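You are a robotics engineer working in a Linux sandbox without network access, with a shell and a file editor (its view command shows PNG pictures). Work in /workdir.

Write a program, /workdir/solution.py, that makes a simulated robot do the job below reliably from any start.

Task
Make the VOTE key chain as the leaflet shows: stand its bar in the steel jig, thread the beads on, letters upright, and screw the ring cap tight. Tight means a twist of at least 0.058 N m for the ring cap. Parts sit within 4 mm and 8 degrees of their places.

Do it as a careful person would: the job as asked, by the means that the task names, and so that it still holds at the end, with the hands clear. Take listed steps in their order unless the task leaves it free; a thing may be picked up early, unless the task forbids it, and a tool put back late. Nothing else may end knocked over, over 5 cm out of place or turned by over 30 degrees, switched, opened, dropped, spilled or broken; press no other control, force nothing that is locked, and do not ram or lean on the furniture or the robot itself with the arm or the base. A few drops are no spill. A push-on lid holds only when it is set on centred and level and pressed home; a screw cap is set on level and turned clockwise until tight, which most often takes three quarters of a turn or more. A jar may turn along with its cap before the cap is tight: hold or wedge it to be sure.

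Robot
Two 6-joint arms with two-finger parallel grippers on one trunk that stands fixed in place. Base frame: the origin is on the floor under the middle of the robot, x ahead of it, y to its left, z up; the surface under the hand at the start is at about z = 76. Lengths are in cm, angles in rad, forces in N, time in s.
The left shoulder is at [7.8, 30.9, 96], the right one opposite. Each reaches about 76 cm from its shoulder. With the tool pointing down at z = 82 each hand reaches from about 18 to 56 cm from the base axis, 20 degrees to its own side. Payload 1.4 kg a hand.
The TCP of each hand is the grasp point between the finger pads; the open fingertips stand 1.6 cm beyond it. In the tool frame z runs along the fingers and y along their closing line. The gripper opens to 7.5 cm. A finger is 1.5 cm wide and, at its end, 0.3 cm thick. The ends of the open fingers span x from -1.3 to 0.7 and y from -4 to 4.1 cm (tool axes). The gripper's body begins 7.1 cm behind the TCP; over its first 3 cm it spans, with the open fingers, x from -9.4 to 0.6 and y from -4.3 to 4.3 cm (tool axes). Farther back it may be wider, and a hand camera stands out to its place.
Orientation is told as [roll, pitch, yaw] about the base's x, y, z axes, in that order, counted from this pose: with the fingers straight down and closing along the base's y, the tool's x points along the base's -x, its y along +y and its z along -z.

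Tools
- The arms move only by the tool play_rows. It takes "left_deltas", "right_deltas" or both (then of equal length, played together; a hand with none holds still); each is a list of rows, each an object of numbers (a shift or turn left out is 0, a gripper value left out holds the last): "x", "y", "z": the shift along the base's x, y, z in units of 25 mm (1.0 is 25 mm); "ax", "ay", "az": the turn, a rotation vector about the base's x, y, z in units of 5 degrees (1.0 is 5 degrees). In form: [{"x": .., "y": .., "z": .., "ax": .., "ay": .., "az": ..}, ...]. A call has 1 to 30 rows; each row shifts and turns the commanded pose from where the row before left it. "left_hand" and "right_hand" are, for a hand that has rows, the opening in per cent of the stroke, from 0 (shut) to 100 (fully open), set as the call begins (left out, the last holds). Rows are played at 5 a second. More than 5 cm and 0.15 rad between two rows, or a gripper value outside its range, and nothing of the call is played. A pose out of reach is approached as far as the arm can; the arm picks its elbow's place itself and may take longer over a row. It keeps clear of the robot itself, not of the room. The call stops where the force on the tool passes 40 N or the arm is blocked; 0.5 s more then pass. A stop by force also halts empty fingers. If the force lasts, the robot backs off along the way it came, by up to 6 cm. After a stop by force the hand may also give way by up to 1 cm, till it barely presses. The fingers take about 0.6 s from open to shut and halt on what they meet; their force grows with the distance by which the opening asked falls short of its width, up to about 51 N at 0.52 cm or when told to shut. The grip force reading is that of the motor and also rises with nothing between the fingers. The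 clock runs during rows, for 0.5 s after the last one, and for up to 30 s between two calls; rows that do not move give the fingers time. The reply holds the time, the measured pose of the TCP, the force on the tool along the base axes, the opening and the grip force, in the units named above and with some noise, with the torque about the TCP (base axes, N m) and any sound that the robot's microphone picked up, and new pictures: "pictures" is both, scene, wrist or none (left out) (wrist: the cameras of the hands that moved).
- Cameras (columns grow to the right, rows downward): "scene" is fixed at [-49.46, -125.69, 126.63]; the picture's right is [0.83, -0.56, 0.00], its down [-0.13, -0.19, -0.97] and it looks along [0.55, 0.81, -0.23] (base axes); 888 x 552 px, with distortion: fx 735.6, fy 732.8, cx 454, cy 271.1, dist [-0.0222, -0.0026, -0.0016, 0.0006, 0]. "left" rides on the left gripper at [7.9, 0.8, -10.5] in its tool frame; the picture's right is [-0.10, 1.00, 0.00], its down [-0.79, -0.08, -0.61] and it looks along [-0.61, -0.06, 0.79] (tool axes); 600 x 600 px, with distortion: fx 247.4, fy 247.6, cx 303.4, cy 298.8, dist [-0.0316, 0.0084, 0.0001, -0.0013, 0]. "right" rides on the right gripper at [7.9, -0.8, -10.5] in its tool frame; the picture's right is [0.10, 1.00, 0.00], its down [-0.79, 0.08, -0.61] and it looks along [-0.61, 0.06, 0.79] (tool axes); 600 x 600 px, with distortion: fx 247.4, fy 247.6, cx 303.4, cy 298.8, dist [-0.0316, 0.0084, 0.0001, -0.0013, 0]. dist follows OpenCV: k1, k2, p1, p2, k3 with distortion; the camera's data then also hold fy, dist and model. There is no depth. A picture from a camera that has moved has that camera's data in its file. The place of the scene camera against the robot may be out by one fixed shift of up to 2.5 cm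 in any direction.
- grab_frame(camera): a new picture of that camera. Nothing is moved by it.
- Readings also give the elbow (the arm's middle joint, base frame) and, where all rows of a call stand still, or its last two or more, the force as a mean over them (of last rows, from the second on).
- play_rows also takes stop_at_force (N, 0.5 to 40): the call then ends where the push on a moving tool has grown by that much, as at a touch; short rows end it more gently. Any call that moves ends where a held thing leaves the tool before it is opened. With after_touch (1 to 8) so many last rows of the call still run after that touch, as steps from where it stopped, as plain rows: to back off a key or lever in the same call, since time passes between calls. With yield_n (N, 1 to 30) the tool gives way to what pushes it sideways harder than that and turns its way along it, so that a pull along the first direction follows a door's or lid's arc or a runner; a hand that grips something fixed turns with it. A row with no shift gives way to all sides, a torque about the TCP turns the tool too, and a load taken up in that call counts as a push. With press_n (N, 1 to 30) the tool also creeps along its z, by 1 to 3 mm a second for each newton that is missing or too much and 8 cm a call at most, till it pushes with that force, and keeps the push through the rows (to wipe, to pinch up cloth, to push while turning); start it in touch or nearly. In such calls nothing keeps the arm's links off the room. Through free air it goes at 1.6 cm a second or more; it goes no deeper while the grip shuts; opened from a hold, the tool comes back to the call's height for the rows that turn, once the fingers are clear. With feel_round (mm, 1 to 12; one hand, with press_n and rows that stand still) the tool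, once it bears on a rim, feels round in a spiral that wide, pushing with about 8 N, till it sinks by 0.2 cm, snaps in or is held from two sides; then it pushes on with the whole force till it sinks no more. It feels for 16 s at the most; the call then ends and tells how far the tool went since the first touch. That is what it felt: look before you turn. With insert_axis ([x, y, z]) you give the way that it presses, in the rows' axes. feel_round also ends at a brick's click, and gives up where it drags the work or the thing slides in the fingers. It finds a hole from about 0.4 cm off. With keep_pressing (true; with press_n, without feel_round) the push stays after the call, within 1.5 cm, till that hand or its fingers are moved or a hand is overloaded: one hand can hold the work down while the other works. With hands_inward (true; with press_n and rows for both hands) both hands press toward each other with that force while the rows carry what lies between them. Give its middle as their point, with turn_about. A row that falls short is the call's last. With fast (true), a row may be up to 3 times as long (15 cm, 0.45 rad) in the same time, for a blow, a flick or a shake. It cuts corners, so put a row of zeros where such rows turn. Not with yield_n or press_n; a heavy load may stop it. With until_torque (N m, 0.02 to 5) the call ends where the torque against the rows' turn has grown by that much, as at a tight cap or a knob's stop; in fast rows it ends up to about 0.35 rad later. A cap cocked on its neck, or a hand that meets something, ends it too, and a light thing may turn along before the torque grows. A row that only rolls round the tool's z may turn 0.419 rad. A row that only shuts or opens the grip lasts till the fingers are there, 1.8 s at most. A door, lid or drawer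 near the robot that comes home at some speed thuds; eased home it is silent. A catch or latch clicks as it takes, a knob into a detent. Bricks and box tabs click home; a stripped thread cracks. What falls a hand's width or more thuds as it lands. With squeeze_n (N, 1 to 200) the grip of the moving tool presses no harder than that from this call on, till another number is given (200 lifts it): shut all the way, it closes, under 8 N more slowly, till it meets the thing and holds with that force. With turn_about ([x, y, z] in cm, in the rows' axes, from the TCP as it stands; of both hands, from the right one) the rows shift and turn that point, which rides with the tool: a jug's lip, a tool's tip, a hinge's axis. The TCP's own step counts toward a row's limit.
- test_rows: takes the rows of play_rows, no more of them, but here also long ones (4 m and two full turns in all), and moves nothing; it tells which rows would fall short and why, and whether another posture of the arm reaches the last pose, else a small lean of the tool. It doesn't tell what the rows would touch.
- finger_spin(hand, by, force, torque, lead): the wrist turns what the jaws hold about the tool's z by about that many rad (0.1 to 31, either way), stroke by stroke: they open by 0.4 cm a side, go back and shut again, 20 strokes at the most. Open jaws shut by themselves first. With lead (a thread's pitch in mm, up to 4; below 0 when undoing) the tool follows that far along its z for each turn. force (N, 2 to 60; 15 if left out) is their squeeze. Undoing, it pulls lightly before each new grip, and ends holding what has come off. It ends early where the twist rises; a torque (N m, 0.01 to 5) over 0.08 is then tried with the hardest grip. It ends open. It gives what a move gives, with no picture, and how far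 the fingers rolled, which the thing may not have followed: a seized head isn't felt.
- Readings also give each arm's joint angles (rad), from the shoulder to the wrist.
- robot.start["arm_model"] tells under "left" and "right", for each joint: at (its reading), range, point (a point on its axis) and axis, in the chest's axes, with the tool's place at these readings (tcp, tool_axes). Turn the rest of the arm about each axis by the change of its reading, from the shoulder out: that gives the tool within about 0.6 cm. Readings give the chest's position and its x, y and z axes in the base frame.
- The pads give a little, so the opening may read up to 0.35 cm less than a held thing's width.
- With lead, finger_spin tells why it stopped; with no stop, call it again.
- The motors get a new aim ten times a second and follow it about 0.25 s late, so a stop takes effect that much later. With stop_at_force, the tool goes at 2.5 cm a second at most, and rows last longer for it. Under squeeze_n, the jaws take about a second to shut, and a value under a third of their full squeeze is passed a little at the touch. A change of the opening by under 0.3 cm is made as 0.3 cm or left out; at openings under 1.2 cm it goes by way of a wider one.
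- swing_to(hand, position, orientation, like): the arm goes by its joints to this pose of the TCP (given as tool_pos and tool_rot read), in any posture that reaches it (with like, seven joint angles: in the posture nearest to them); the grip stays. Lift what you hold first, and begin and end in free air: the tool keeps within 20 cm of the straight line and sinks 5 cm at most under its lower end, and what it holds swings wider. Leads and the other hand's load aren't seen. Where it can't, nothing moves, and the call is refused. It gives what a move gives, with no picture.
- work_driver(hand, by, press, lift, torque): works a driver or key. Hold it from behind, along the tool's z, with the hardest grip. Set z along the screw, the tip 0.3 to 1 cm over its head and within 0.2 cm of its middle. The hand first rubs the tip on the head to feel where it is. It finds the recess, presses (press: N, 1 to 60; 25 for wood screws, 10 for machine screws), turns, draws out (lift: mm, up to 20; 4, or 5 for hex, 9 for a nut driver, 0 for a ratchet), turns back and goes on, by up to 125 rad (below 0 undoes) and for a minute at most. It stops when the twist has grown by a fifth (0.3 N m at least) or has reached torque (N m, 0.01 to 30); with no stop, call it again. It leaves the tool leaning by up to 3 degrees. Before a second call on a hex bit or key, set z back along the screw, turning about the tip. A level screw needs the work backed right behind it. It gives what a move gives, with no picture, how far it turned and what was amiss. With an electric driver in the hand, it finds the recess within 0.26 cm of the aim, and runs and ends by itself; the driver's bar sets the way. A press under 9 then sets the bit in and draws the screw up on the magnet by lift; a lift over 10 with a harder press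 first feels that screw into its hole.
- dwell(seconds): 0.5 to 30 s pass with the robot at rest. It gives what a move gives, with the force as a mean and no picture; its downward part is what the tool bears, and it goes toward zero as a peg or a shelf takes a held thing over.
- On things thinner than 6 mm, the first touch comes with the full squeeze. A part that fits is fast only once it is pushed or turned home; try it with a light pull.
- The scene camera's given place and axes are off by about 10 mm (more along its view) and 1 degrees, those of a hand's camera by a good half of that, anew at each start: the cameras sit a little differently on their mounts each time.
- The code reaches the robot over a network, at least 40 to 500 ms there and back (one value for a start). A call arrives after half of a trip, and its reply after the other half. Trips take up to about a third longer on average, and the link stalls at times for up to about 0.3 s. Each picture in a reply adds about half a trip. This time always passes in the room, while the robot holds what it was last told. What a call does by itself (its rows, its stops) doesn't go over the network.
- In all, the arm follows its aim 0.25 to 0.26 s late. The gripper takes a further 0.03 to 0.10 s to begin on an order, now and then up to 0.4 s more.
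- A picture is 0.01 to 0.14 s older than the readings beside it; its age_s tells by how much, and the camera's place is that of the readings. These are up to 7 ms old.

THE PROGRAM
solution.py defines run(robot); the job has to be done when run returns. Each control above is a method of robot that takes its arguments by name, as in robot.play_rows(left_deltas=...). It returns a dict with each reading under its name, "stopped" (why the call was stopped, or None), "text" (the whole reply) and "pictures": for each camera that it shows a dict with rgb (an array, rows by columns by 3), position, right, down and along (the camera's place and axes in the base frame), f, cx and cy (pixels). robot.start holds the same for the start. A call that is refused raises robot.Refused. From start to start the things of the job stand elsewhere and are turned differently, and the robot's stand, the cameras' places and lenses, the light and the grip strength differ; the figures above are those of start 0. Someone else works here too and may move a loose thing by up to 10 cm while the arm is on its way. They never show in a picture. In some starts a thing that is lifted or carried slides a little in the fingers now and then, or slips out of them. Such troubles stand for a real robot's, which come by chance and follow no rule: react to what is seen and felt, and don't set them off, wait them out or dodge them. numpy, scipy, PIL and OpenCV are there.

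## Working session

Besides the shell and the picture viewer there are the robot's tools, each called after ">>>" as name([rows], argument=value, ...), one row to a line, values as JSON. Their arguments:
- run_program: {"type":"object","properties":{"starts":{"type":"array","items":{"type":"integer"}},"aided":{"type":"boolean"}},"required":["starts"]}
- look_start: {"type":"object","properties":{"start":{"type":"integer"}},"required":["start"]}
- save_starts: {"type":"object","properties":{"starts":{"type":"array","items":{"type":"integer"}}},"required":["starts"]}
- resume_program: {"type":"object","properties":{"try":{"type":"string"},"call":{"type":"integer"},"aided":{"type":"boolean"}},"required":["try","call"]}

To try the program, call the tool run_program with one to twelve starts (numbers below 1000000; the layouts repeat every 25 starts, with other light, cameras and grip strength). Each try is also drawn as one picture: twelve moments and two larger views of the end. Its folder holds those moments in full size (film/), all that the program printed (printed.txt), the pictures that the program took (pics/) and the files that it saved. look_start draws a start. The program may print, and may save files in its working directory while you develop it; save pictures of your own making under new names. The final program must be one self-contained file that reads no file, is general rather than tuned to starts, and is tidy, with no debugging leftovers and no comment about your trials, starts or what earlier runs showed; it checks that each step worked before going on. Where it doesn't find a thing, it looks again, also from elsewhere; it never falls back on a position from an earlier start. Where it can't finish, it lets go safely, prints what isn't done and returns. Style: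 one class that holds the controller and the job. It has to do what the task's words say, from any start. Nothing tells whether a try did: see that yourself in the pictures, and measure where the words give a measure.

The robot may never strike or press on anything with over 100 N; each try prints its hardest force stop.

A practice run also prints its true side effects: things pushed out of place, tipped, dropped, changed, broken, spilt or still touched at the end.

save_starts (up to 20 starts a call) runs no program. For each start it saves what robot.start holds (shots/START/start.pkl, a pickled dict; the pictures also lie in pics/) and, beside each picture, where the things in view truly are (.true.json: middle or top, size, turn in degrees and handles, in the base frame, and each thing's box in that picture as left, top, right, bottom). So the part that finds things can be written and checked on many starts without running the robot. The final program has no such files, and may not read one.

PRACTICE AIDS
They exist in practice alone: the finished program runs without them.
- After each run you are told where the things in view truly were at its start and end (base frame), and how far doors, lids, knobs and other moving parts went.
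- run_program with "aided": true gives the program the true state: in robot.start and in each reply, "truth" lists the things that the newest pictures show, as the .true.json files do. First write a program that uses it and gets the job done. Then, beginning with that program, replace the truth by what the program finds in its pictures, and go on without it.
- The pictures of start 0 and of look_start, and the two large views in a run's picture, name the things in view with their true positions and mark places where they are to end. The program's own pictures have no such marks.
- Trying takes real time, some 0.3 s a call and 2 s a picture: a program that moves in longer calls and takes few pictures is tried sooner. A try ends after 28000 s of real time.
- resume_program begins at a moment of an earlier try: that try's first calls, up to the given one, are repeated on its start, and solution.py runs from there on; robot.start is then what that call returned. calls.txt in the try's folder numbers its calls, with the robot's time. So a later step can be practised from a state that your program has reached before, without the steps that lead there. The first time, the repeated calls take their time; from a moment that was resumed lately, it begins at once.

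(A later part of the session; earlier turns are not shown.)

```bash
cd /workdir; cat dev/p7.py
```

```text
    # ------------------------------------------------------------ working at the jig

    def post_observer(self, hand, target, working):
        """Stands the other hand where it sees target slantwise from beyond this one's fingers, clear of these poses."""
        def dislike(sight):
            return 2.5 * abs(abs(wrap(heading(sight) - own)) - rad(128)) + 0.8 * abs(dip(sight) - rad(20))

        own = heading(target - (working[0] @ self.eye(hand))[:3, 3])
        balls = [thinned(*self.balls(hand, T, 3.0)) for T in working]
        T = self.viewpoint(OTHER[hand], target, 15.0, dislike, tuple(map(np.concatenate, zip(*balls))))[1]
        way = None if T is None else self.route(OTHER[hand], T, self.width(OTHER[hand]))
        if way is None:
            self.park(OTHER[hand])
        else:
            self.move({OTHER[hand]: self.joint_path(OTHER[hand], way)})
        return way is not None

    def mark_shift(self, view, hand, mark, *within):
        """The shift that makes a view show a mark in its place, past the load of this hand, or None."""
        return misplacement(masked(view, apply(self.held_pose(hand), corners_of(self.load[hand].name))), mark, *within)

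    def sight_load(self, hand, mark, watched):
        """Finds out where the held part truly is against a mark: by the hand's own camera, and how far off by the other."""
        own, load, other = self.see_load(hand), self.load[hand], OTHER[hand]
        self.bias[other] = np.zeros(3)
        across = self.mark_shift(side := self.snap(other), hand, mark, 0.9, 0.3) if watched else None
        if (shift := self.mark_shift(own, hand, mark, 0.6, 0.6, 0.19 if across is None else 0.08)) is None:
            raise RuntimeError("the jig is no longer where it was")
        self.bias[hand] = self.bias[hand] + shift
        if across is not None:
            self.bias[other] = across
            self.judge_distance(hand, sight_axes(own, apply(self.held_pose(hand), load.grasp.point))[2], self.located(side))

    def judge_distance(self, hand, away, side):
        """Finds out by a view from the side how far the held part is off along away, its own camera's line of sight."""
        load, earlier = self.load[hand], away * (away @ self.bias[hand])
        held, model = shifted(self.held_pose(hand), -earlier), model_of(load.name)
        right, down, _ = sight_axes(side, apply(held, load.grasp.point))
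        side.clear = np.ones_like(side.clear)
        shift, score = track(functools.partial(past_finger, model, load.T, self.width(hand)), side, held,
                             np.array([0.7 * away, 0.4 * down]), 0.04)
        if score > 0.31 and abs(away @ right) > 0.3:
            self.bias[hand] = self.bias[hand] - earlier + 0.8 * away * (shift @ right) / (away @ right)

    def pushes_aside(self, hand, mark, watched):
        """Whether the held bead has pushed the bar aside, as a round one does that misses it."""
        for eye in [hand] + [OTHER[hand]] * watched:
            shift = self.mark_shift(view := self.snap(eye), hand, mark, 1.2, 0.3)
            if shift is not None and abs(shift @ sight_axes(view, apply(mark.T, mark.point))[0]) > 0.32:
                return True
        return False

    def feed(self, hand, mouth, end, mark, push, least, within):
        """Lines the held part up over mouth, its pose where it meets its mate, and gets it in by least or more."""
        name, over = self.load[hand].name, shifted(mouth, APPROACH * UP)
        self.travel(hand, self.carrying(hand, over))
        sight = apply(mark.T, mark.point) - (self.carrying(hand, mouth) @ self.eye(hand))[:3, 3]
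        gap = np.clip(0.45 + 0.9 * np.tan(dip(sight)), 0.7, 0.7 if name == "bar" else 1.3)
        working = [self.carrying(hand, T) for T in (mouth, over, end)]
        watched = self.post_observer(hand, apply(mark.T, mark.point) + UP, working)
        # The hand's own camera can't tell near from far, so later tries aim a little short and a little beyond.
        for beyond in (0.0, 0.0, -2.2, 2.2):
            aside = beyond * within * unit(sight * [1, 1, 0])
            standing = shifted(mouth, aside + gap * UP)
            self.slide(hand, self.carrying(hand, over), self.carrying(hand, standing), step=0.4)
            for _ in range(4):
                self.sight_load(hand, mark, watched)
                off = between(self.held_pose(hand), standing)
                if norm(off[3:5]) < within and abs(off[5]) < 0.35 and norm(off[:3]) < rad(2):
                    break
                self.lower(hand, self.carrying(hand, standing))
            self.lower(hand, self.carrying(hand, shifted(mouth, aside - push * UP)), push + gap - 0.1, 0.2)
            sunk = self.held_pose(hand)[2, 3] < mouth[2, 3] - least
            if sunk and not (kind_of(name) == "round" and self.pushes_aside(hand, mark, watched)):
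                self.placed, self.load[hand].seated = len(self.mounted) + 1, True
                return watched
        self.slide(hand, self.carrying(hand, over))
        raise RuntimeError("the %s won't go into place" % name)

    def seat(self, name, T):
        """The pose of a part in its place on the jig, turned about the bar as it is at T."""
        R = rz(heading(T[:3, 0])) @ CUBE_SIDES[int(T[2, 2] < 0)]
        if name == "bar":
            jig = self.parts["jig"]
            R = rz(-wrap(heading(T[:3, 0]) - heading(jig[:3, 0]), np.pi / 2)) @ R
            return pose(R, apply(jig, -SOCKET_DEPTH * UP))
        depth = min(PITCH * self.turned / (2 * np.pi), THREAD) * (name == "cap")
        return pose(R, apply(self.parts["bar"], (seat_height(name) - depth) * UP))

    def leave(self, hand, watched):
        """Lets the held part go into its seat and checks that it is there."""
        name = self.load[hand].name
        self.let_go(hand, self.seat(name, self.held_pose(hand)))
        if not self.check_seated(name, [self.snap(eye) for eye in [hand] + [OTHER[hand]] * watched]):
            raise RuntimeError("the %s is not to be seen in its place" % name)

    def check_seated(self, name, views, least=0.25):
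        """Counts a part as mounted if these views, or else new ones, show it in its seat, and notes its turn there."""
        seat = self.seat(name, self.parts.get(name, self.parts["jig"]))
        model = functools.partial(bar_model, SOCKET_DEPTH) if name == "bar" else model_of(name)
        turns = {"cube": np.arange(-30, 46, 15), "cap": np.arange(-75, 91, 15)}.get(kind_of(name), [0])
        for look in range(2):
            if look or len(views) < 2:
                views = self.inspect(seat[:3, 3] + 2.0 * UP * (name == "bar"), 3, reach=14.0, slope=rad(30), apart=1.0)
            if len(views) > 1:
                options = best_of(model, views, seat[:3, 3], [seat[:3, :3] @ rz(rad(turn)) for turn in turns],
                                  grid_of(0.15, 0.15), 0.12, 2, reach=14.0 if name == "bar" else 5.0)
                T, score = best_fit(model, views, options, sway=(0.01, 0.01, 0.12, 0.12, 0.12, 0.15), trust=0.03)
                if score > least and norm(T[:3, 3] - seat[:3, 3]) < 0.5:
                    self.parts[name] = self.seat(name, T)
                    self.placed = ORDER.index(name) + 1
                    self.mounted = ORDER[:self.placed]
                    return True
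        return False

    def bar_tip(self):
        """The bar's tip as a mark to line parts up with."""
        bar, near = self.parts["bar"], [name for name in self.mounted[1:] if seat_height(name) > BAR_LENGTH - 5.0]
        beads = [(model_of(name), inv(bar) @ self.parts[name]) for name in near]
        covered = max([BAR_LENGTH - 5.0] + [seat_height(name) + half_height(name) for name in near])
        return Record(model=functools.partial(stack_model, beads, covered), T=bar, point=BAR_LENGTH * UP)

    # ------------------------------------------------------------ the steps of the job

    def stand_bar(self):
        jig = self.parts["jig"]
        goals = [(jig @ pose(rz(yaw), -SOCKET_DEPTH * UP), 0.0) for yaw in YAWS[::6]]
        hand, end = self.fetch("bar", goals, jig[2, 3] + APPROACH)
        socket = Record(model=jig_model, T=jig, point=np.zeros(3))
        watched = self.feed(hand, shifted(end, SOCKET_DEPTH * UP), end, socket, SOCKET_DEPTH, SOCKET_DEPTH - 0.5, 0.07)
        self.leave(hand, watched)

    def thread(self, name):
        """Leads a bead down the bar, letter upright and square with the jig, as far as the hand has room."""
        bar, lowest, mouth = self.parts["bar"], seat_height(name) + 0.25, BAR_LENGTH + half_height(name)
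        sides = CUBE_SIDES[:1] if name in ("V", "T", "E") else CUBE_SIDES[:2]
        turns = [rz(yaw + AHEAD) @ side for side in sides for yaw in (YAWS[::6] if name in LETTERS else YAWS)]
        drops = [drop for drop in (0.0, 1.5, 3.0) if drop == 0 or lowest + drop < mouth - 4.0]
        goals = [(bar @ pose(R, (lowest + drop) * UP), drop * (1.0 if name in LETTERS else 0.6)) for R in turns for drop in drops]
        hand, end = self.fetch(name, goals, bar[2, 3] + mouth + APPROACH)
        watched = self.feed(hand, pose(end[:3, :3], apply(bar, mouth * UP)), end, self.bar_tip(), 1.1, 0.6, 0.14)
        self.play({hand: self.line_path(hand, [self.carrying(hand, end)], 0.4)}, stop_at_force=20.0)
        self.leave(hand, watched)

    def turn_cube(self, name, by):
        """Turns the topmost cube about the bar; False where the hand can't get at it."""
        T, boxes = self.parts[name], self.obstacles([name])
        turned = pose(rz(by) @ T[:3, :3], T[:3, 3])
        holds = self.holds_at(name, T, holds_of(name, ["right"]), boxes, HOVER)
        for _, option in sorted(holds.values(), key=lambda hold: hold[0])[:4]:
            if (self.effort("right", turned @ option.T, option.opening, boxes, HOVER) is not None
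                    and self.try_travel("right", shifted(T @ option.T, HOVER * UP), option.opening)):
                self.take_hold(name, "right", option, HOVER, SQUEEZE)
                self.mounted, self.load["right"].seated = self.mounted[:-1], True
                self.slide("right", self.carrying("right", shifted(turned, 0.1 * UP)))
                self.leave("right", False)
                return True
        return False

    def square_up(self, name):
        """Turns the topmost cube square with the jig, for as long as new views show it askew."""
        while self.looks_left[name]:
            self.looks_left[name] -= 1
            T = self.parts[name]
            turn = turn_seen(model_of(name), self.inspect(T[:3, 3], 3, slope=rad(50), apart=1.0), T)
            self.parts[name] = pose(rz(turn) @ T[:3, :3], T[:3, 3])
            skew = wrap(heading(T[:3, 0]) + turn - heading(self.parts["jig"][:3, 0]) - AHEAD, np.pi / 2)
            if abs(skew) < rad(3.4) or not self.turn_cube(name, -skew):
                self.looks_left[name] = 0

    def set_cap(self):
        """Sets the cap on the bar's tip, where it rests by itself."""
        bar, self.turned = self.parts["bar"], 0.0
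        goals = [(bar @ pose(rz(yaw), (BAR_LENGTH - 0.35) * UP), 0.0) for yaw in YAWS]
        hand, end = self.fetch("cap", goals, bar[2, 3] + BAR_LENGTH + APPROACH, HANDS)
        mouth = pose(end[:3, :3], apply(bar, BAR_LENGTH * UP))
        self.leave(hand, self.feed(hand, mouth, end, self.bar_tip(), CAP_MOUTH + 0.15, 0.25, 0.09))

    def longest_stroke(self):
        """The grasp on the ring from which the right hand turns the cap best, and by how many degrees."""
        cap, boxes, found = self.parts["cap"], self.obstacles(["cap"]), []
        for option in grasps_for("cap"):
            if "ring" in option.key[0] and (cost := self.effort("right", cap @ option.T, option.opening, boxes, RING_HOVER)):
                def reaches(turn):
                    T = cap @ pose(rz(-rad(turn))) @ option.T
                    return (min(self.slack("right", T), self.slack("right", shifted(T, RING_HOVER * UP))) > 0.03
                            and self.room("right", T, option.opening, boxes) > 0.8)

                most = 180 if option.key[0] == "ring flat" else 90
                arc = max(itertools.takewhile(reaches, range(0, most + 1, 10)), default=0)
                found.append((arc - 5 * cost + 0.2 * most, arc, option))
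        _, arc, option = max(found, key=lambda stroke: stroke[0] if stroke[1] >= 20 else -np.inf, default=(0, 0, None))
        if arc < 20:
            raise RuntimeError("the cap can't be turned where the jig stands")
        return option, arc

    def twist(self, cap, start, end):
        """Turns the held cap clockwise from start to end degrees beyond that pose; tells where the torque stopped it."""
        stops = [self.carrying("right", cap @ pose(rz(-rad(turn)), -0.2 * UP)) for turn in np.arange(end, start + 3, -6)[::-1]]
        why = self.play({"right": self.line_path("right", stops, 0.5)}, until_torque=TWIST)
        if why and "torque" not in why:
            raise RuntimeError("a turn was cut short: %s" % why)
        return np.degrees(wrap(-heading((inv(cap) @ self.held_pose("right"))[:3, 0]) - np.pi / 2)) + 90 if why else None

    def screw_cap(self):
        """Screws the cap down stroke by stroke until it refuses to turn on; early in the thread it has to do so thrice."""
        self.park("left")
        refusals = 0
        for _ in range(40):
            option, arc = self.longest_stroke()
            cap = self.parts["cap"]
            self.attempt = ("cap", ("right", option.key))
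            self.take_hold("cap", "right", option, RING_HOVER, FIRM)
            self.load["right"].T, self.load["right"].seated = inv(option.T), True
            stop = self.twist(cap, 0, arc)
            if stop is not None and stop < arc - 30:
                again = self.twist(cap, stop, arc)
                refusals += again is not None and again < stop + 25
                stop = again
            turn, refusals = (rad(arc), 0) if stop is None else (rad(stop), refusals)
            self.turned += turn
            self.tight = refusals >= (1 if PITCH * self.turned / (2 * np.pi) > 0.75 * THREAD else 3)
            self.let_go("right", self.seat("cap", cap @ pose(rz(-turn))))
            if self.tight:
                return
        raise RuntimeError("the cap doesn't get tight")

    # ------------------------------------------------------------ the whole job

    def work(self):
        self.survey()
        for hand, load in self.load.items():
            if load is not None and self.setbacks[load.name] % 2 == 0 and self.tried(lambda: self.set_aside(hand)):
                self.find_again(load.name)
        for name in ORDER[len(self.mounted):]:
            if self.mounted and self.mounted[-1] in LETTERS:
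                self.square_up(self.mounted[-1])
            if name == "bar":
                self.stand_bar()
            elif name == "cap":
                self.set_cap()
            else:
                self.thread(name)
        self.screw_cap()

    def recover(self):
        """After a trouble, lets go of what is on the jig or lost, and gets both hands into free air."""
        self.setbacks.update([self.attempt, self.attempt[0]])
        self.attempt, self.mounted = (None, None), self.mounted[:len(ORDER) - 1]
        for hand, load in self.load.items():
            if load is not None and load.seated:
                self.let_go(hand, self.seat(load.name, self.held_pose(hand)))
            elif load is not None and not self.holds(hand):
                self.load[hand] = None
                del self.parts[load.name]
        for hand in HANDS * (self.leaflet is not None):
            if self.room(hand, self.tool(hand), self.width(hand), self.obstacles()) < 1.5:
                self.withdraw(hand)

    def stand_clear(self):
        for hand in HANDS * (self.leaflet is not None):
            if self.load[hand] is not None:
                self.set_aside(hand)
            self.park(hand)

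    def tried(self, step):
        """Whether a step ran to its end."""
        try:
            step()
        except Exception as trouble:
            print("Trouble: %s." % trouble)
            return False
        return True

    def run(self):
        for _ in range(12):
            if self.tried(self.work):
                break
            self.tried(self.recover)
        self.tried(self.stand_clear)
        left = ["put on the " + name for name in ORDER[len(self.mounted):]] + ["tighten the cap"] * (not self.tight)
        print("Not done: %s." % ", ".join(left) if left else "The key chain is made and its cap is tight.")


def run(robot):
    KeyChainJob(robot).run()
```

```bash
cd /workdir; cat dev/p4.py
```

```text
# ---------------------------------------------------------------- the controller and the job

class KeyChainJob:
    def __init__(self, robot):
        self.robot = robot
        self.reply = robot.start
        self.mount = {hand: inv(reading_pose(robot.start, hand)) @ camera_pose(robot.start["pictures"][hand])
                      for hand in HANDS}
        self.lens = {hand: lens_of(robot.start["pictures"][hand]) for hand in HANDS}
        self.size = robot.start["pictures"]["right"]["rgb"].shape[:2]
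        self.errors = {hand: np.zeros(len(ARM_ERROR)) for hand in HANDS}
        self.level = np.eye(4)
        self.command = {hand: reading_pose(robot.start, hand) for hand in HANDS}
        self.lead = {hand: np.zeros(3) for hand in HANDS}
        self.bias = {hand: np.zeros(3) for hand in HANDS}
        self.high, self.views, self.pairs = [], [], []
        self.board = self.edge = self.leaflet = self.bare = None
        self.parts, self.misses = {}, []
        self.load = dict.fromkeys(HANDS)
        self.mounted, self.placed, self.looks_left = [], 0, dict.fromkeys(LETTERS, 4)
        self.turned, self.tight = 0.0, False
        self.attempt, self.setbacks = (None, None), collections.Counter()
        self.random = np.random.default_rng(0)

    # ------------------------------------------------------------ where the hands are

    def eye(self, hand):
        return nudged(self.mount[hand], self.errors[hand][6:])

    def joints(self, hand):
        return joints_for(reading_pose(self.reply, hand), hand)

    def tool_at(self, hand, q):
        """The true pose of the fingers where the joints read q."""
        return shifted(self.level @ arm_chain(q + joint_error(q, hand, self.errors[hand]), hand)[1], self.bias[hand])

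    def tool(self, hand):
        return self.tool_at(hand, self.joints(hand))

    def joints_to_read(self, hand, T):
        """What the joints read with the fingers truly at T, or None out of reach."""
        q = joints_for(inv(self.level) @ shifted(T, -self.bias[hand]), hand)
        return None if q is None else q - joint_error(q, hand, self.errors[hand])

    def slack(self, hand, T):
        """How far the arm is from a joint's end or the robot's body with the fingers at T; negative out of reach."""
        q = self.joints_to_read(hand, T)
        least = -1.0 if q is None else min(((q - JOINT_LOW) * LOW_WEIGHT).min(), (JOINT_HIGH - q).min())
        return least if least < -0.1 or (gap := body_gap(q, hand)) >= 3.0 else min(least, 0.05 * gap)

    def width(self, hand):
        return self.reply[hand + "_width"]

    # ------------------------------------------------------------ moving

    def play(self, paths, widths=None, **options):
        """Commands a list of poses, as they are read, for each hand; tells why it stopped, if it did."""
        count = max(map(len, paths.values()))
        rows = {}
        for hand, path in paths.items():
            poses = [self.command[hand]] + path + path[-1:] * (count - len(path))
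            steps = [between(a, b) / np.repeat([rad(5), 2.5], 3) for a, b in zip(poses, poses[1:])]
            rows[hand] = [dict(zip(("ax", "ay", "az", "x", "y", "z"), map(float, step))) for step in steps]
            self.command[hand] = path[-1]
        for hand, width in (widths or {}).items():
            options[hand + "_hand"] = float(np.clip(100 * width / STROKE, 0, 100))
        for first in range(0, count, 30):
            deltas = {hand + "_deltas": rows[hand][first:first + 30] for hand in rows}
            self.reply = self.robot.play_rows(**deltas, **options)
            if why := self.reply["stopped"] or "out of reach" * ("out of reach" in self.reply["text"]):
                break
        for hand in paths:
            reading = reading_pose(self.reply, hand)
            if why or norm(between(reading, self.command[hand])[3:]) > 2.5:
                self.command[hand], self.lead[hand] = reading, np.zeros(3)
        return why

    def move(self, paths, widths=None, **options):
        """Plays paths along which nothing should be met."""
        if why := self.play(paths, widths, **options):
            raise RuntimeError("a move was cut short: %s" % why)

    def grip(self, hand, width, **options):
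        self.move({hand: [self.command[hand]]}, {hand: width}, **options)

    def joint_path(self, hand, stops, step=3.5):
        """Poses, as they are read, along straight lines in the joints from here through these joint angles."""
        # The arm's own command drifts from the sum of the rows, so it is reckoned anew from the reading.
        self.command[hand] = nudged(self.command[hand], 0.7 * between(self.command[hand], reading_pose(self.reply, hand)))
        path, q = [], joints_for(self.command[hand], hand)
        q = self.joints(hand) if q is None else q
        for goal in stops:
            fine = [arm_chain(a, hand)[1] for a in np.linspace(q, goal, 13)]
            longest = max(max(norm(d[3:]) / step, norm(d[:3]) / 0.135) for d in map(between, fine, fine[1:]))
            path += [arm_chain(a, hand)[1] for a in np.linspace(q, goal, int(12 * longest) + 2)[1:]] + fine[-1:]
            q = goal
        self.lead[hand], self.bias[hand] = np.zeros(3), np.zeros(3)
        # A nearly straight arm takes longer to come to rest.
        return path + path[-1:] * (4 if q[2] < 1.0 else 0)

    def line_path(self, hand, stops, step):
        """Poses, as they are read, that take the fingers straight through these true poses."""
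        path = [self.command[hand]]
        for T in stops:
            if self.slack(hand, T) < -0.02:
                raise RuntimeError("the way leads out of the arm's reach")
            start = path[-1]
            way = between(start, shifted(arm_chain(self.joints_to_read(hand, T), hand)[1], self.lead[hand]))
            count = int(max(norm(way[3:]) / step, norm(way[:3]) / 0.11)) + 1
            path += [nudged(start, way * k / count) for k in range(1, count + 1)]
        return path[1:]

    def slide(self, hand, *stops, step=0.5, **options):
        self.move({hand: self.line_path(hand, stops, step)}, **options)

    def lower(self, hand, T, rise=0.6, step=0.3, landed=False):
        """After a move down, brings the fingers down onto T with the lead that the joints' friction then needs."""
        trail = self.command[hand][:3, 3] - reading_pose(self.reply, hand)[:3, 3]
        self.lead[hand] = np.clip(self.lead[hand] + [0.7, 0.7, 0.0 if landed else 0.7] * (trail - self.lead[hand]), -0.6, 0.6)
        self.slide(hand, shifted(T, rise * UP), T, step=step)

    def obstacles(self, without=()):
        """Boxes that cover the bench and what stands on it."""
        boxes = [box(self.edge, (39.7, 0.0, -2.5), (80.0, 300.0, 5.0)), box(self.board, -BOARD[2] / 2 * UP, BOARD),
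                 box(self.board, BLOCK_AT + BLOCK[2] / 2 * UP, BLOCK),
                 box(self.leaflet, (4.85, 0.0, 15.5), (10.0, LEAFLET[0] + 1.5, 32.0)),
                 box(self.edge, (apply(inv(self.edge), self.leaflet[:3, 3])[0] + 20.0, 0.0, 15.0), (20.0, 300.0, 30.0))]
        boxes += [box(self.board, peg + 0.2 * UP, (0.35, 0.35, 0.5)) for peg in PEGS]
        for name, T in self.parts.items():
            if name not in without and not self.is_held(name):
                boxes += [box(T, *solid) for solid in SOLIDS[kind_of(name)]]
        return boxes

    def is_held(self, name):
        return any(load is not None and load.name == name for load in self.load.values())

    def balls(self, hand, T, width):
        """The centres and radii of balls that cover a hand at T, its forearm and its load."""
        centres, radii = hand_balls(hand, T, width)
        if (load := self.load[hand]) is None:
            return centres, radii
        corners = apply(T @ load.T, corners_of(load.name))
        return np.vstack([centres, corners]), np.r_[radii, np.zeros(len(corners))]

    def other_balls(self, hand):
        return thinned(*self.balls(OTHER[hand], self.tool(OTHER[hand]), self.width(OTHER[hand])))

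    def room(self, hand, T, width, boxes, other=None):
        """The least gap that the hand at T leaves to these boxes and to the balls of the other hand."""
        centres, radii = self.balls(hand, T, width)
        gap = clearance(centres, radii, boxes, 3.0)
        if other is not None:
            centres, radii = thinned(centres, radii)
            gap = min(gap, (distance.cdist(centres, other[0]) - radii[:, None] - other[1]).min() - 2.0)
        return gap

    def withdraw(self, hand, length=4.0):
        """Draws a hand off what it is near, in the direction that leaves it the most room."""
        T, boxes, other = self.tool(hand), self.obstacles(), self.other_balls(hand)
        back, inward = -T[:3, 2], unit((shoulder(hand) - T[:3, 3]) * [1, 1, 0])

        def merit(way):
            stops = [shifted(T, share * length * way) for share in (0.1, 0.2, 0.35, 0.6, 1.0)]
            gaps = [min(self.room(hand, stop, self.width(hand), boxes, other), 2.0) for stop in stops]
            return gaps[-1] + sum(gap + 20 * min(gap, 0.1) for gap in gaps) - 50 * (self.slack(hand, stops[-1]) < 0.02)

        ways = unit(np.array([UP, back, back + UP, back * [1, 1, 0.01], inward + UP, inward]))
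        self.slide(hand, shifted(T, length * max(ways, key=lambda way: merit(way) + 0.2 * way[2])))

    def route(self, hand, goal, width):
        """Joint angles through which the hand gets to goal with room around it and its load, or None."""
        boxes, other, start = self.obstacles(), self.other_balls(hand), self.tool(hand)
        ends = [(T[:3, 3], self.room(hand, T, width, boxes, other)) for T in (start, goal)]
        if ends[1][1] < 0:
            return None

        def is_free(q):
            T = self.tool_at(hand, q)
            wanted = min([1.5] + [gap - 0.2 + 0.15 * norm(T[:3, 3] - end) for end, gap in ends])
            return self.room(hand, T, width, boxes, other) >= wanted and body_gap(q, hand) > 0.4

        def leg_is_free(a, b):
            return all(map(is_free, np.linspace(a, b, int(np.abs(b - a) @ LEVERS / 1.5) + 2)[1:-1]))

        vias = [pose(aim(-0.3 * SIDE[hand], 0.4), [x, 20.0 * SIDE[hand], 98.0]) for x in (30.0, 40.0)]
        for T in (start, goal):
            high = max(97 - T[2, 3], 2)
            vias += [shifted(T, by) for by in ([0, 0, 4], [0, 0, 10], [-3, 0, 8], [-6, 0, high], [-12, 0, 6], -6 * T[:3, 2])]
        stops = [self.joints(hand), self.joints_to_read(hand, goal)]
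        vias = [self.joints_to_read(hand, T) for T in vias if self.slack(hand, T) > 0.02]
        for _ in range(3):
            stops += filter(is_free, vias)
            # A leg counts by its length, and for more where a load that slipped would miss the table.
            places = apply(inv(self.edge), [self.tool_at(hand, q)[:3, 3] for q in stops])
            overhang = np.maximum(3.0 - places[:, 0], 0.0) * (self.load[hand] is not None)
            costs = distance.cdist(stops, stops, w=LEVERS ** 2) + 1.0 + 2 * (overhang + overhang[:, None])
            if way := cheapest_way(costs, lambda a, b: leg_is_free(stops[a], stops[b])):
                return [stops[k] for k in way]
            shares = self.random.choice([0.0, 0.0, 0.3, 0.7, 1.0, 1.0], (50, 1))
            vias = stops[0] + shares * (stops[1] - stops[0]) + 0.3 * self.random.standard_normal((50, 6))
            vias = np.clip(vias, JOINT_LOW + 0.1 / LOW_WEIGHT, JOINT_HIGH - 0.1)
        return None

    def try_travel(self, hand, goal, width=None):
        """Takes a hand to goal through free air, sending the other hand aside if need be; False with no free way."""
        if self.slack(hand, goal) < 0:
            return False
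        span = max(self.width(hand), width or 0.0)
        if self.room(hand, goal, span, [], self.other_balls(hand)) < 1.0 or (way := self.route(hand, goal, span)) is None:
            self.park(OTHER[hand])
            if width is not None and width < span:
                self.grip(hand, span := width)
            way = self.route(hand, goal, span)
        if way is not None:
            self.move({hand: self.joint_path(hand, way)}, None if width is None else {hand: width})
        return way is not None

    def travel(self, hand, goal, width=None):
        if not self.try_travel(hand, goal, width):
            raise RuntimeError("no free way for the %s hand" % hand)

    def park(self, hand):
        goal = pose(aim(0.0, 0.35), [30.0, 42.0 * SIDE[hand], 97.0])
        if norm(self.tool(hand)[:3, 3] - goal[:3, 3]) > 2:
            way = self.route(hand, goal, self.width(hand))
            if way is not None:
                self.move({hand: self.joint_path(hand, way)})

    # ------------------------------------------------------------ looking

    def snap(self, hand):
        """A picture from a hand's camera, placed by the arm's readings."""
        picture = self.robot.grab_frame(camera=hand)["pictures"][hand]
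        q = joints_for(camera_pose(picture) @ inv(self.mount[hand]), hand)
        return self.located(Record(hand=hand, rgb=picture["rgb"], lens=self.lens[hand], q=q, mount=self.mount[hand]))

    def located(self, view):
        """The view with its pose and the mask of what both hands leave clear, as their poses are now known."""
        hand, other = view.hand, OTHER[view.hand]
        view.T = self.tool_at(hand, view.q) @ self.eye(hand)
        past_other = hand_mask(view.lens, inv(self.tool(other)) @ view.T, self.width(other), self.size)
        view.clear = hand_mask(view.lens, self.eye(hand), self.width(hand), self.size) & cv2.erode(past_other, None)
        return view

    def viewpoint(self, hand, target, reach, dislike, other=None):
        """The cost and the pose from which a hand's camera best sees target, given a dislike of each line of sight."""
        eye, width, here = self.eye(hand), self.width(hand), self.tool(hand)
        mask = cv2.erode(hand_mask(self.lens[hand], eye, width, self.size), np.ones((51, 51), np.uint8))
        boxes, options = self.obstacles() + [box(self.edge, (40.0, 0.0, 2.5), (80.0, 300.0, 5.0))], []
        for yaw, pitch, below in itertools.product(heading(target - shoulder(hand)) + rad(np.arange(-90, 91, 15)),
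                                                   rad([-10, 5, 20, 35, 48, 60]), rad([0, 12, 24, 36])):
            R = aim(yaw, pitch)
            sight = eye[:3, :3] @ [0.0, -np.sin(below), np.cos(below)]
            if sample(mask, project(Record(lens=self.lens[hand], T=eye), eye[:3, 3] + sight)) < 1:
                continue
            sight = R @ sight
            cost = dislike(sight)
            for far in (1.0, 1.25, 1.6, 2.1):
                T = pose(R, target - reach * far * sight - R @ eye[:3, 3])
                way = 0.1 * norm(T[:3, :3] - here[:3, :3]) + norm(T[:3, 3] - here[:3, 3]) / 100
                options.append((far + cost + way, T))
        for cost, T in sorted(options, key=lambda option: option[0]):
            if self.slack(hand, T) > 0.06 and self.room(hand, T, width, boxes, other) > 1.5:
                return cost, T
        return np.inf, None

    def inspect(self, target, count, hands=HANDS, reach=13.0, slope=rad(60), apart=0.7):
        """New views of a place from different sides."""
        def dislike(sight):
            novelty = min([angle_between(sight, target - view.T[:3, 3]) for view in views] + [apart])
            return 0.8 * abs(dip(sight) - slope) - 2 * novelty + is_hidden(target, sight, boxes)

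        views, boxes = [], self.obstacles()
        for _ in range(count):
            options = [(*self.viewpoint(hand, target, reach, dislike), hand) for hand in hands]
            for _, T, hand in sorted(options, key=lambda option: option[0] + 2 * (self.load[option[2]] is not None)):
                if T is not None and self.try_travel(hand, T):
                    views.append(self.snap(hand))
                    break
        return views
```

```bash
cd /workdir; cat dev/p5.py
```

```text
    # ------------------------------------------------------------ getting to know the bench

    def take_in(self, views, spreads):
        """Adds views to those of the bench, learns the arms' errors from them all and finds the board."""
        for view in views:
            view.features = find_features(view)
            self.pairs += [(len(self.views), k, *shared) for k, known in enumerate(self.views)
                           if (shared := match_features(view, known))]
            self.views.append(view)
        self.shift_views(inv(self.level))
        adjust(self.views, self.pairs, self.errors, spreads)
        board = find_board(self.high)
        if board is None:
            raise RuntimeError("the board is not to be seen")
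        board, score = fit(board_model, views_of(self.views, board[:3, 3], 16, 4.0), board, blurs=(0.15, 0.1))
        if score < 0.15:
            raise RuntimeError("the board is no longer where it was")
        self.board = pose(rz(heading(board[:3, 0])), [*board[:2, 3], TABLE + BOARD[2]])
        self.level = self.board @ inv(board)
        self.shift_views(self.level)

    def shift_views(self, T):
        for view in self.views:
            view.T = T @ view.T

    def tiles(self, centre=None, radius=np.inf):
        """The middles of square tiles that cover the bench round the board, or their part round centre."""
        board, front = (apply(inv(self.edge), T[:3, 3]) for T in (self.board, self.leaflet))
        xs, ys = np.arange(TILE / 2, front[0] + 9, TILE), board[1] + np.arange(-36, 27, TILE)
        tiles = apply(self.edge, list(itertools.product(xs, ys, [0.8])))
        leaflet = self.obstacles()[3:4]
        return [tile for tile in tiles if clearance(tile[None], 0.0, leaflet) > -1.5
                and (centre is None or np.hypot(*(tile - centre)[:2]) < radius)]

    def scan(self):
        """Pictures of the bench from high up, with both wrists turned many ways."""
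        views = []
        for right, left in SCAN:
            goals = {hand: pose(aim(rad(yaw), rad(pitch)), [x, y, z])
                     for hand, (x, y, z, yaw, pitch) in zip(HANDS, (right, left))}
            if self.leaflet is None:
                paths = {hand: self.joint_path(hand, [self.joints_to_read(hand, goals[hand])]) for hand in HANDS}
                self.move(paths, dict.fromkeys(HANDS, STROKE))
                views += [self.snap(hand) for hand in HANDS]
            else:
                views += [self.snap(hand) for hand in HANDS if self.try_travel(hand, goals[hand])]
        return views

    def map_bench(self):
        """Finds the table's edge, the leaflet, the jig and the bar, which the hands have to keep clear of."""
        self.edge, self.bare = find_table(self.high)
        leaflet = find_leaflet(self.high, triangulate(self.views, self.pairs), self.board)
        if leaflet is None:
            raise RuntimeError("the leaflet is not to be seen")
        self.leaflet, known = leaflet, self.parts.get("jig")
        jig, score = find_jig(self.views, self.tiles(), not self.placed, [] if known is None else [known])
        if score < 0.3:
            raise RuntimeError("the jig is not to be seen")
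        if known is not None and jig[:3, 0] @ known[:3, 0] < 0:
            jig = jig @ pose(rz(np.pi))
        stack = ORDER[:self.placed]
        self.parts = {name: jig @ inv(known) @ T if name in stack else T
                      for name, T in self.parts.items() if name in stack or self.is_held(name)}
        self.parts["jig"] = jig
        self.identify(self.views, [apply(self.board, BLOCK_AT + 1.5 * UP)], 0.3, ["bar"])
        if "bar" in self.parts and norm(self.parts["bar"][:3, 3] - apply(self.board, BLOCK_AT)) < 0.6:
            self.parts["bar"] = pose(self.board[:3, :3], self.parts["bar"][:3, 3])

    def close_views(self):
        """Pictures of the board and the jig from nearby."""
        jig, views = self.parts["jig"][:3, 3], []
        along = sorted((apply(self.board, (x, y, 0.0)) for x, y in ((-9, -4), (-5, 3), (0, -4), (5, 3), (11, -2))),
                       key=lambda place: place[1])
        for place in along[::-1]:
            views += self.inspect(place, 2, ("left",), reach=15.0, slope=rad(50))
        self.park("left")
        for place in along[2::-1] + [jig]:
            views += self.inspect(place, 2, ("right",), reach=15.0, slope=rad(50))
        return views + self.inspect(jig + 9 * UP, 3, ("right",), reach=15.0, slope=rad(20), apart=1.0)

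    def survey(self):
        """Looks the whole bench over; the same pictures calibrate the arms."""
        known = [body_of(name, T) for name, T in self.parts.items() if name in ORDER[self.placed:] and not self.is_held(name)]
        self.high, self.views, self.pairs = self.scan(), [], []
        self.take_in(self.high, (20, 12, 8, 5, 3, 2, 1.5, 1, 0.7, 0.5, 0.5, 0.5))
        self.map_bench()
        self.take_in(self.close_views(), (6, 4, 3, 2, 1.5, 1, 0.7, 0.5, 0.5))
        self.map_bench()
        name = ORDER[len(self.mounted)]
        if self.placed > len(self.mounted) and not self.check_seated(name, []):
            self.placed -= 1
            del self.parts[name]
        doubtful = self.look_for(known, [self.high, self.views])
        if name not in self.parts:
            self.check_seated(name, [], 0.33)
        if self.missing():
            board, views = apply(inv(self.edge), self.board[:3, 3]), []
            for side in (22, 14, 6, -2, -10, -20, -30):
                views += self.inspect(apply(self.edge, board + (0.0, side, 0.0)), 3, reach=19.0)
            doubtful += self.look_for([], [views])
        for find in best_first(doubtful):
            self.enter(find, 0.19)

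    # ------------------------------------------------------------ finding the parts

    def missing(self):
        return [name for name in ORDER if name not in self.parts]

    def is_vacant(self, place):
        boxes = self.obstacles()
        return clearance(place[None], 0.0, boxes[3:5] + boxes[5 + len(PEGS):]) > 0.35

    def recognise(self, kinds, views, place):
        """The find that fits the views best at a place; it counts for less where the fingers have shut in vain."""
        finds, doubt = [], 0.04 * sum(norm(place - miss) < 1.2 for miss in self.misses)
        for kind in kinds:
            if all(find.score < 0.5 for find in finds):
                T, score = search(kind, views, place)
                finds.append(Record(kind=kind, T=T, place=place, score=score - doubt - 0.06 * (kind == "round")))
        return best_first(finds)[0]

    def enter(self, find, least):
        """Takes a find for a missing part if it is at least that good; tells whether it did."""
        names = [name for name in self.missing() if name.endswith(find.kind)]
        if not names or find.score < least or not self.is_vacant(body_of(find.kind, find.T)):
            return False
        self.parts[names[0]] = squared_up(find.kind, find.T)
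        return True

    def identify(self, views, places, least, names=ORDER):
        """Enters the missing parts that the views show at these places; gives the finds left in doubt."""
        doubtful = []
        for place in places:
            wanted, boxes = {name.split()[-1] for name in names if name not in self.parts}, self.obstacles()
            if wanted and self.is_vacant(place):
                open_views = [view for view in views if not is_hidden(place, place - view.T[:3, 3], boxes)]
                seen = max(views_of(open_views, place, 6), views_of(views, place, 3), key=len)
                if len(seen) > 1 and (kinds := [kind for kind in kinds_for(colour_at(seen, place)) if kind in wanted]):
                    find = self.recognise(kinds, seen, place)
                    doubtful += [] if self.enter(find, least) else [find]
        return doubtful

    def look_for(self, places, batches):
        """Searches these places and then the bench in batches of views, looks closer where in doubt, and gives what stays so."""
        doubtful, tried = self.identify(batches[-1], places, 0.42), list(places)
        areas = [(self.tiles(), (0.0, BOARD[2]), 20), (self.tiles(self.parts["jig"][:3, 3], 1.3 * TILE), (JIG[2],), 3)]
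        for views in batches:
            if self.missing():
                places = [T[:3, 3] for tiles, heights, count in areas
                          for T in sweep(lump_model, views, tiles, [np.eye(3)], heights, 0.2, 1.0)[:count]]
                places = [place for place in places if all(norm(place - other) > 0.5 for other in tried)]
                tried += places
                doubtful += self.identify(batches[-1], places, 0.42)
        for find in [find for find in best_first(doubtful) if find.score > 0.18 and self.is_vacant(find.place)][:6]:
            if self.missing() and self.is_vacant(find.place):
                doubtful += self.identify(self.inspect(find.place, 3), [find.place], 0.35)
        return doubtful

    def find_again(self, name):
        """Looks at a part that was put down, since it may have settled another way."""
        place, kind = body_of(name, self.parts[name]), name.split()[-1]
        views = self.inspect(place, 3)
        del self.parts[name]
        if len(views) > 1:
            T = search(kind, views, place)[0]
            find = self.recognise([kind], aligned(model_of(name), views, T), body_of(name, T))
            self.enter(find, {"cube": 0.35, "round": 0.18}.get(kind_of(name), 0.26))

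    def confirm(self, name, hand, within=0.5):
        """Sets a hand's pose right against a resting part; False where its camera doesn't show that part there."""
        model = functools.partial(bar_model, BLOCK[2]) if name == "bar" else model_of(name)
        shift = misplacement(self.snap(hand), Record(model=model, T=self.parts[name], point=np.zeros(3)), within, within)
        if shift is not None:
            self.bias[hand] = self.bias[hand] + shift
        return shift is not None
```

```bash
cd /workdir; cat dev/p1.py
```

```text
"""Assembles the VOTE key chain: bar into the jig, six beads on, ring cap screwed tight.

Lengths are in cm and angles in rad. A pose is a 4 x 4 matrix in the base frame.
"""
import collections
import functools
import itertools
from types import SimpleNamespace as Record

import cv2
import numpy as np
from scipy import ndimage, stats
from scipy.sparse import csgraph
from scipy.spatial import ConvexHull, distance
from scipy.spatial.transform import Rotation

HANDS = ("right", "left")
OTHER = {"right": "left", "left": "right"}
SIDE = {"right": -1.0, "left": 1.0}
UP = np.array([0.0, 0.0, 1.0])
DOWN = np.diag([-1.0, 1.0, -1.0])
rad = np.radians
norm = np.linalg.norm

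# The arms: link lengths, the wrist's centre in the tool frame and the joints' ranges.
UPPER_ARM, FOREARM, FOREARM_BEND, WRIST_LINK, SHOULDER_OUT = 26.4, 25.225, 0.2402, 7.4, 2.0
WRIST = np.array([-4.42, 0.0, -16.63])
JOINT_LOW = np.array([-1.7, -1.5, 0.52, -1.48, -1.5, -2.05])
JOINT_HIGH = np.array([1.7, 2.0, 3.0, 1.48, 1.5, 2.05])
# Near full stretch the elbow's angle changes fast, so the room that it has left counts for less.
LOW_WEIGHT = np.array([1.0, 1.0, 0.35, 1.0, 1.0, 1.0])
# About how far each joint moves the hand for a radian.
LEVERS = np.array([55.0, 55.0, 45.0, 25.0, 20.0, 12.0])
# Boxes (middle, size) that cover the robot's own body: the plate and the arms' pedestals on it.
BODY = [((4.0, 0.0, 82.1), (25.0, 90.0, 5.2)), ((6.0, 30.0, 90.0), (11.5, 11.5, 14.0)), ((6.0, -30.0, 90.0), (11.5, 11.5, 14.0))]
# How far an arm's errors may go: six joint offsets, and its camera's turn and shift.
ARM_ERROR = np.r_[rad([1.2, 0.7, 0.6, 2.0, 1.5, 2.5]), rad([0.5] * 3), [0.6] * 3]
ARM_NOISE = np.r_[rad([0.1] * 3), [0.06] * 3]
# A finger in the tool frame: z, its back edge's x, its front edge's x and its thickness there.
FINGER = np.array([[1.6, -0.45, 0.55, 0.3], [1.0, -0.85, 0.8, 0.4], [0.0, -1.6, 0.85, 0.55], [-1.3, -2.5, 0.95, 0.85],
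                   [-4.8, -5.2, 1.25, 2.5], [-6.2, -9.4, 1.3, 2.5]])
# The gripper's stroke; its touch, and its squeeze across a ring, on a part and for screwing (N); a tight cap's twist (N m).
STROKE, TOUCH, LIGHT, SQUEEZE, FIRM, TWIST = 7.5, 5.0, 18.0, 35.0, 50.0, 0.08
# How high the hand arrives over a part and over the cap's ring, and a part over its mate.
HOVER, RING_HOVER, APPROACH = 4.5, 3.5, 2.0
BEADS = ["first round", "E", "T", "O", "V", "last round"]
ORDER = ["bar"] + BEADS + ["cap"]
TABLE = 76.0
BENCH, TILE = ((28.0, -42.0), (68.0, 42.0)), 5.2
# Where the right and the left hand look from at first: x, y, z, and yaw and pitch in degrees.
SCAN = [((36, -30, 97, 0, 20), (34, 30, 97, 0, 20)), ((43, -24, 95, 60, 10), (42, 22, 95, -65, 12)),
        ((41, -32, 94, -20, 3), (41, 4, 95, -20, 25)), ((41, -16, 94, 5, 8), (40, 16, 94, -10, 5)),
        ((41, -2, 95, 20, 22), (41, 30, 94, 25, 3)), ((39, 8, 95, 70, 30), (33, 40, 95, -35, 40)),
        ((34, -20, 95, -25, 40), (38, 20, 96, 35, 35))]


# ---------------------------------------------------------------- geometry

def rot(vector):
    return cv2.Rodrigues(np.asarray(vector, float))[0]


def rotvec(R):
    return Rotation.from_matrix(R).as_rotvec()


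def rx(angle):
    return rot([angle, 0.0, 0.0])


def ry(angle):
    return rot([0.0, angle, 0.0])


def rz(angle):
    return rot([0.0, 0.0, angle])


def pose(R=None, p=(0.0, 0.0, 0.0)):
    T = np.eye(4)
    if R is not None:
        T[:3, :3] = R
    T[:3, 3] = p
    return T


def inv(T):
    return pose(T[:3, :3].T, -T[:3, :3].T @ T[:3, 3])


def apply(T, points):
    return np.asarray(points, float) @ T[:3, :3].T + T[:3, 3]


def unit(v):
    return v / (norm(v, axis=-1, keepdims=True) + 1e-12)


def shifted(T, by):
    return pose(T[:3, :3], T[:3, 3] + by)


def nudged(T, step):
    """T turned about its own origin by step[:3] and shifted by step[3:]."""
    return pose(rot(step[:3]) @ T[:3, :3], T[:3, 3] + step[3:])


def between(A, B):
    """The step that nudges A onto B."""
    return np.r_[rotvec(B[:3, :3] @ A[:3, :3].T), B[:3, 3] - A[:3, 3]]


def aim(yaw, pitch):
    """The tool's axes, leaning by pitch from straight down with its fingers toward yaw."""
    return rz(yaw) @ ry(-pitch) @ DOWN


def wrap(angle, period=2 * np.pi):
    return (angle + period / 2) % period - period / 2


def heading(v):
    return np.arctan2(v[1], v[0])


def dip(v):
    return np.arcsin(-unit(v)[2])


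def angle_between(a, b):
    return np.arccos(np.clip(unit(a) @ unit(b), -1.0, 1.0))


def turn_onto(a, b):
    """The smallest rotation that takes direction a to direction b."""
    return rot(unit(np.cross(a, b)) * angle_between(a, b))


# ---------------------------------------------------------------- the arms

def shoulder(hand):
    return np.array([6.0, 30.0 * SIDE[hand], 96.0])


def joints_for(T, hand):
    """The joint angles that put the tool at T, or None beyond the arm's length."""
    wrist = apply(T, WRIST) - shoulder(hand)
    swing = heading(wrist)
    M = rz(-swing) @ T[:3, :3] @ DOWN
    slope = np.pi + np.arctan2(M[0, 2], M[2, 2])
    out = np.hypot(wrist[0], wrist[1]) - SHOULDER_OUT - WRIST_LINK * np.sin(slope)
    up = wrist[2] - WRIST_LINK * np.cos(slope)
    cosine = (out ** 2 + up ** 2 - UPPER_ARM ** 2 - FOREARM ** 2) / (2 * UPPER_ARM * FOREARM)
    if abs(cosine) > 1:
        return None
    bend = np.arccos(cosine)
    lift = np.arctan2(out, up) - np.arctan2(FOREARM * np.sin(bend), UPPER_ARM + FOREARM * cosine)
    elbow = bend + FOREARM_BEND
    return np.array([swing, lift, elbow, slope - lift - elbow,
                     np.arcsin(np.clip(-M[1, 2], -1, 1)), -np.arctan2(M[1, 0], M[1, 1])])


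def arm_chain(q, hand):
    """The shoulder, elbow, forearm's end and wrist centre, and the tool's pose, at these joint angles."""
    Z = rz(q[0])
    slopes = np.array([np.pi / 2, q[1], q[1] + q[2] - FOREARM_BEND, q[1] + q[2] + q[3]])
    lengths = np.array([SHOULDER_OUT, UPPER_ARM, FOREARM, WRIST_LINK])
    links = np.c_[lengths * np.sin(slopes), np.zeros(4), lengths * np.cos(slopes)]
    points = shoulder(hand) + np.cumsum(links, axis=0) @ Z.T
    R = Z @ ry(slopes[3] - np.pi) @ rx(q[4]) @ rz(-q[5]) @ DOWN
    return points, pose(R, points[3] - R @ WRIST)


def joint_error(q, hand, error):
    """What the joints truly stand beyond their readings: their offsets, and their sag under the arm's weight."""
    (root, elbow, forearm, wrist), T = arm_chain(q, hand)
    palm, slope = apply(T, [-4.4, 0.0, -11.0]), q[1] + q[2] + q[3]
    out, side = np.array([np.cos(q[0]), np.sin(q[0]), 0.0]), np.array([-np.sin(q[0]), np.cos(q[0]), 0.0])
    shoulder_sag = 0.0033 * (elbow - root) + 0.0015 * (forearm - root) + 0.0022 * (wrist - root) + 0.0026 * (palm - root)
    pitch_sag = 0.028 * (palm - forearm) + 0.024 * (wrist - forearm)
    side_sag = 0.056 * (palm - wrist) @ side * np.cos(slope)
    return error[:6] + rad([0.0, shoulder_sag @ out, 0.0, pitch_sag @ out, side_sag, 0.0])


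def reading_pose(reply, hand):
    return pose(Rotation.from_euler("xyz", reply[hand + "_tool_rot"]).as_matrix() @ DOWN, reply[hand + "_tool_pos"])


# ---------------------------------------------------------------- cameras

def camera_pose(picture):
    u, _, v = np.linalg.svd(np.array([picture["right"], picture["down"], picture["along"]], float).T)
    return pose(u @ v, picture["position"])


def lens_of(picture):
    K = np.array([[picture["f"], 0, picture["cx"]], [0, picture.get("fy", picture["f"]), picture["cy"]], [0, 0, 1.0]])
    return K, np.array(picture.get("dist", np.zeros(5)), float)


def to_pixels(view, local):
    """Pixels of points given in the camera's frame; points behind it land far outside the picture."""
    K, (k1, k2, p1, p2, _) = view.lens
    depth = np.maximum(local[..., 2], 1e-3)
    x, y = np.clip(local[..., 0] / depth, -3, 3), np.clip(local[..., 1] / depth, -3, 3)
    r2 = x * x + y * y
    radial = 1 + r2 * (k1 + k2 * r2)
    u = x * radial + 2 * p1 * x * y + p2 * (r2 + 2 * x * x)
    v = y * radial + 2 * p2 * x * y + p1 * (r2 + 2 * y * y)
    return np.stack([K[0, 0] * u + K[0, 2], K[1, 1] * v + K[1, 2]], axis=-1)


def project(view, points):
    return to_pixels(view, (np.asarray(points, float) - view.T[:3, 3]) @ view.T[:3, :3])


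def rays(view, pixels):
    """Unit rays through pixels, in the camera's frame."""
    flat = cv2.undistortPoints(np.asarray(pixels, float).reshape(-1, 1, 2), *view.lens)[:, 0]
    return unit(np.c_[flat, np.ones(len(flat))])


def sample(image, pixels):
    """The image's values at any array of pixels, read between them; 0 outside."""
    flat = pixels.reshape(-1, 2).astype(np.float32)
    count = len(flat)
    flat = np.pad(flat, ((0, -count % 256), (0, 0))).reshape(-1, 256, 2)
    values = cv2.remap(image, flat, None, cv2.INTER_LINEAR)
    return values.reshape((-1,) + image.shape[2:])[:count].reshape(pixels.shape[:-1] + image.shape[2:])


def find_features(view):
    sift = cv2.SIFT_create(1300, contrastThreshold=0.015, enable_precise_upscale=True)
    grey = cv2.cvtColor(view.rgb, cv2.COLOR_RGB2GRAY)
    points, descriptors = sift.detectAndCompute(grey, cv2.erode(np.uint8(view.clear > 0.5), np.ones((19, 19))))
    if len(points) < 8:
        return None
    return rays(view, [k.pt for k in points]), np.sqrt(descriptors / descriptors.sum(1, keepdims=True))


def match_features(a, b):
    """The rays of the features that two views share, or None where they share too few."""
    if a.features is None or b.features is None or norm(a.T[:3, 3] - b.T[:3, 3]) < 1.5:
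        return None
    alike = a.features[1] @ b.features[1].T
    rows, best, back = np.arange(len(alike)), alike.argmax(1), alike.argmax(0)
    first = alike[rows, best]
    alike[rows, best] = 0
    good = (back[best] == rows) & (1 - first < 0.6 * (1 - alike.max(1)))
    return (a.features[0][good], b.features[0][best[good]]) if good.sum() >= 12 else None


def epipolar(Ta, Tb, rays_a, rays_b):
    """By how many pixels paired rays miss each other, and how nudging either camera changes that."""
    a, b, base = rays_a @ Ta[:3, :3].T, rays_b @ Tb[:3, :3].T, Tb[:3, 3] - Ta[:3, 3]
    normal, ta, bt = np.cross(a, b), np.cross(base, a), np.cross(b, base)
    scale = np.sqrt((ta ** 2).sum(1) + (bt ** 2).sum(1) + 1e-4)[:, None]
    miss = (normal @ base)[:, None] / scale
    by_shift = (normal - miss * (np.cross(a, ta) + np.cross(bt, b)) / scale) / scale
    return 250 * miss[:, 0], 250 * np.hstack([np.cross(a, bt) / scale, -by_shift, np.cross(b, ta) / scale, by_shift])


def robust_normal(miss, slope, spread):
    """Normal equations that discount misses well over spread."""
    weight = 1 / (1 + (miss / spread) ** 2) ** 2 / (2 * spread) ** 2
    return slope.T @ (slope * weight[:, None]), slope.T @ (weight * miss)


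def expected_camera(view, error):
    """Where an arm with these errors holds the camera of a view."""
    tool = arm_chain(view.q + joint_error(view.q, view.hand, error), view.hand)[1]
    return tool @ nudged(view.mount, error[6:])


def adjust(views, pairs, errors, spreads):
    """Bundle adjustment: refines the views' poses and both arms' errors, in place."""
    count, size = len(views), len(ARM_ERROR)
    start = {hand: 6 * count + size * k for k, hand in enumerate(HANDS)}
    slopes = []
    for view in views:
        expected = expected_camera(view, errors[view.hand])
        tried = [between(expected, expected_camera(view, errors[view.hand] + 1e-4 * e)) / 1e-4 for e in np.eye(size)]
        slopes.append(np.hstack([np.eye(6), -np.array(tried).T]))
    for spread in spreads:
        H, g = np.zeros((6 * count + 2 * size,) * 2), np.zeros(6 * count + 2 * size)
        for i, j, rays_i, rays_j in pairs:
            block, pull = robust_normal(*epipolar(views[i].T, views[j].T, rays_i, rays_j), spread)
            at = np.r_[6 * i:6 * i + 6, 6 * j:6 * j + 6]
            H[np.ix_(at, at)] += block
            g[at] += pull
        for i, (view, J) in enumerate(zip(views, slopes)):
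            at = np.r_[6 * i:6 * i + 6, start[view.hand]:start[view.hand] + size]
            H[np.ix_(at, at)] += J.T @ (J / ARM_NOISE[:, None] ** 2)
            g[at] += J.T @ (between(expected_camera(view, errors[view.hand]), view.T) / ARM_NOISE ** 2)
        for hand in HANDS:
            at = np.arange(start[hand], start[hand] + size)
            H[at, at] += ARM_ERROR ** -2
            g[at] += errors[hand] / ARM_ERROR ** 2
        step = -np.linalg.solve(H, g)
        for i, view in enumerate(views):
            view.T = nudged(view.T, step[6 * i:6 * i + 6])
        for hand in HANDS:
            errors[hand] = errors[hand] + step[start[hand]:start[hand] + size]
```

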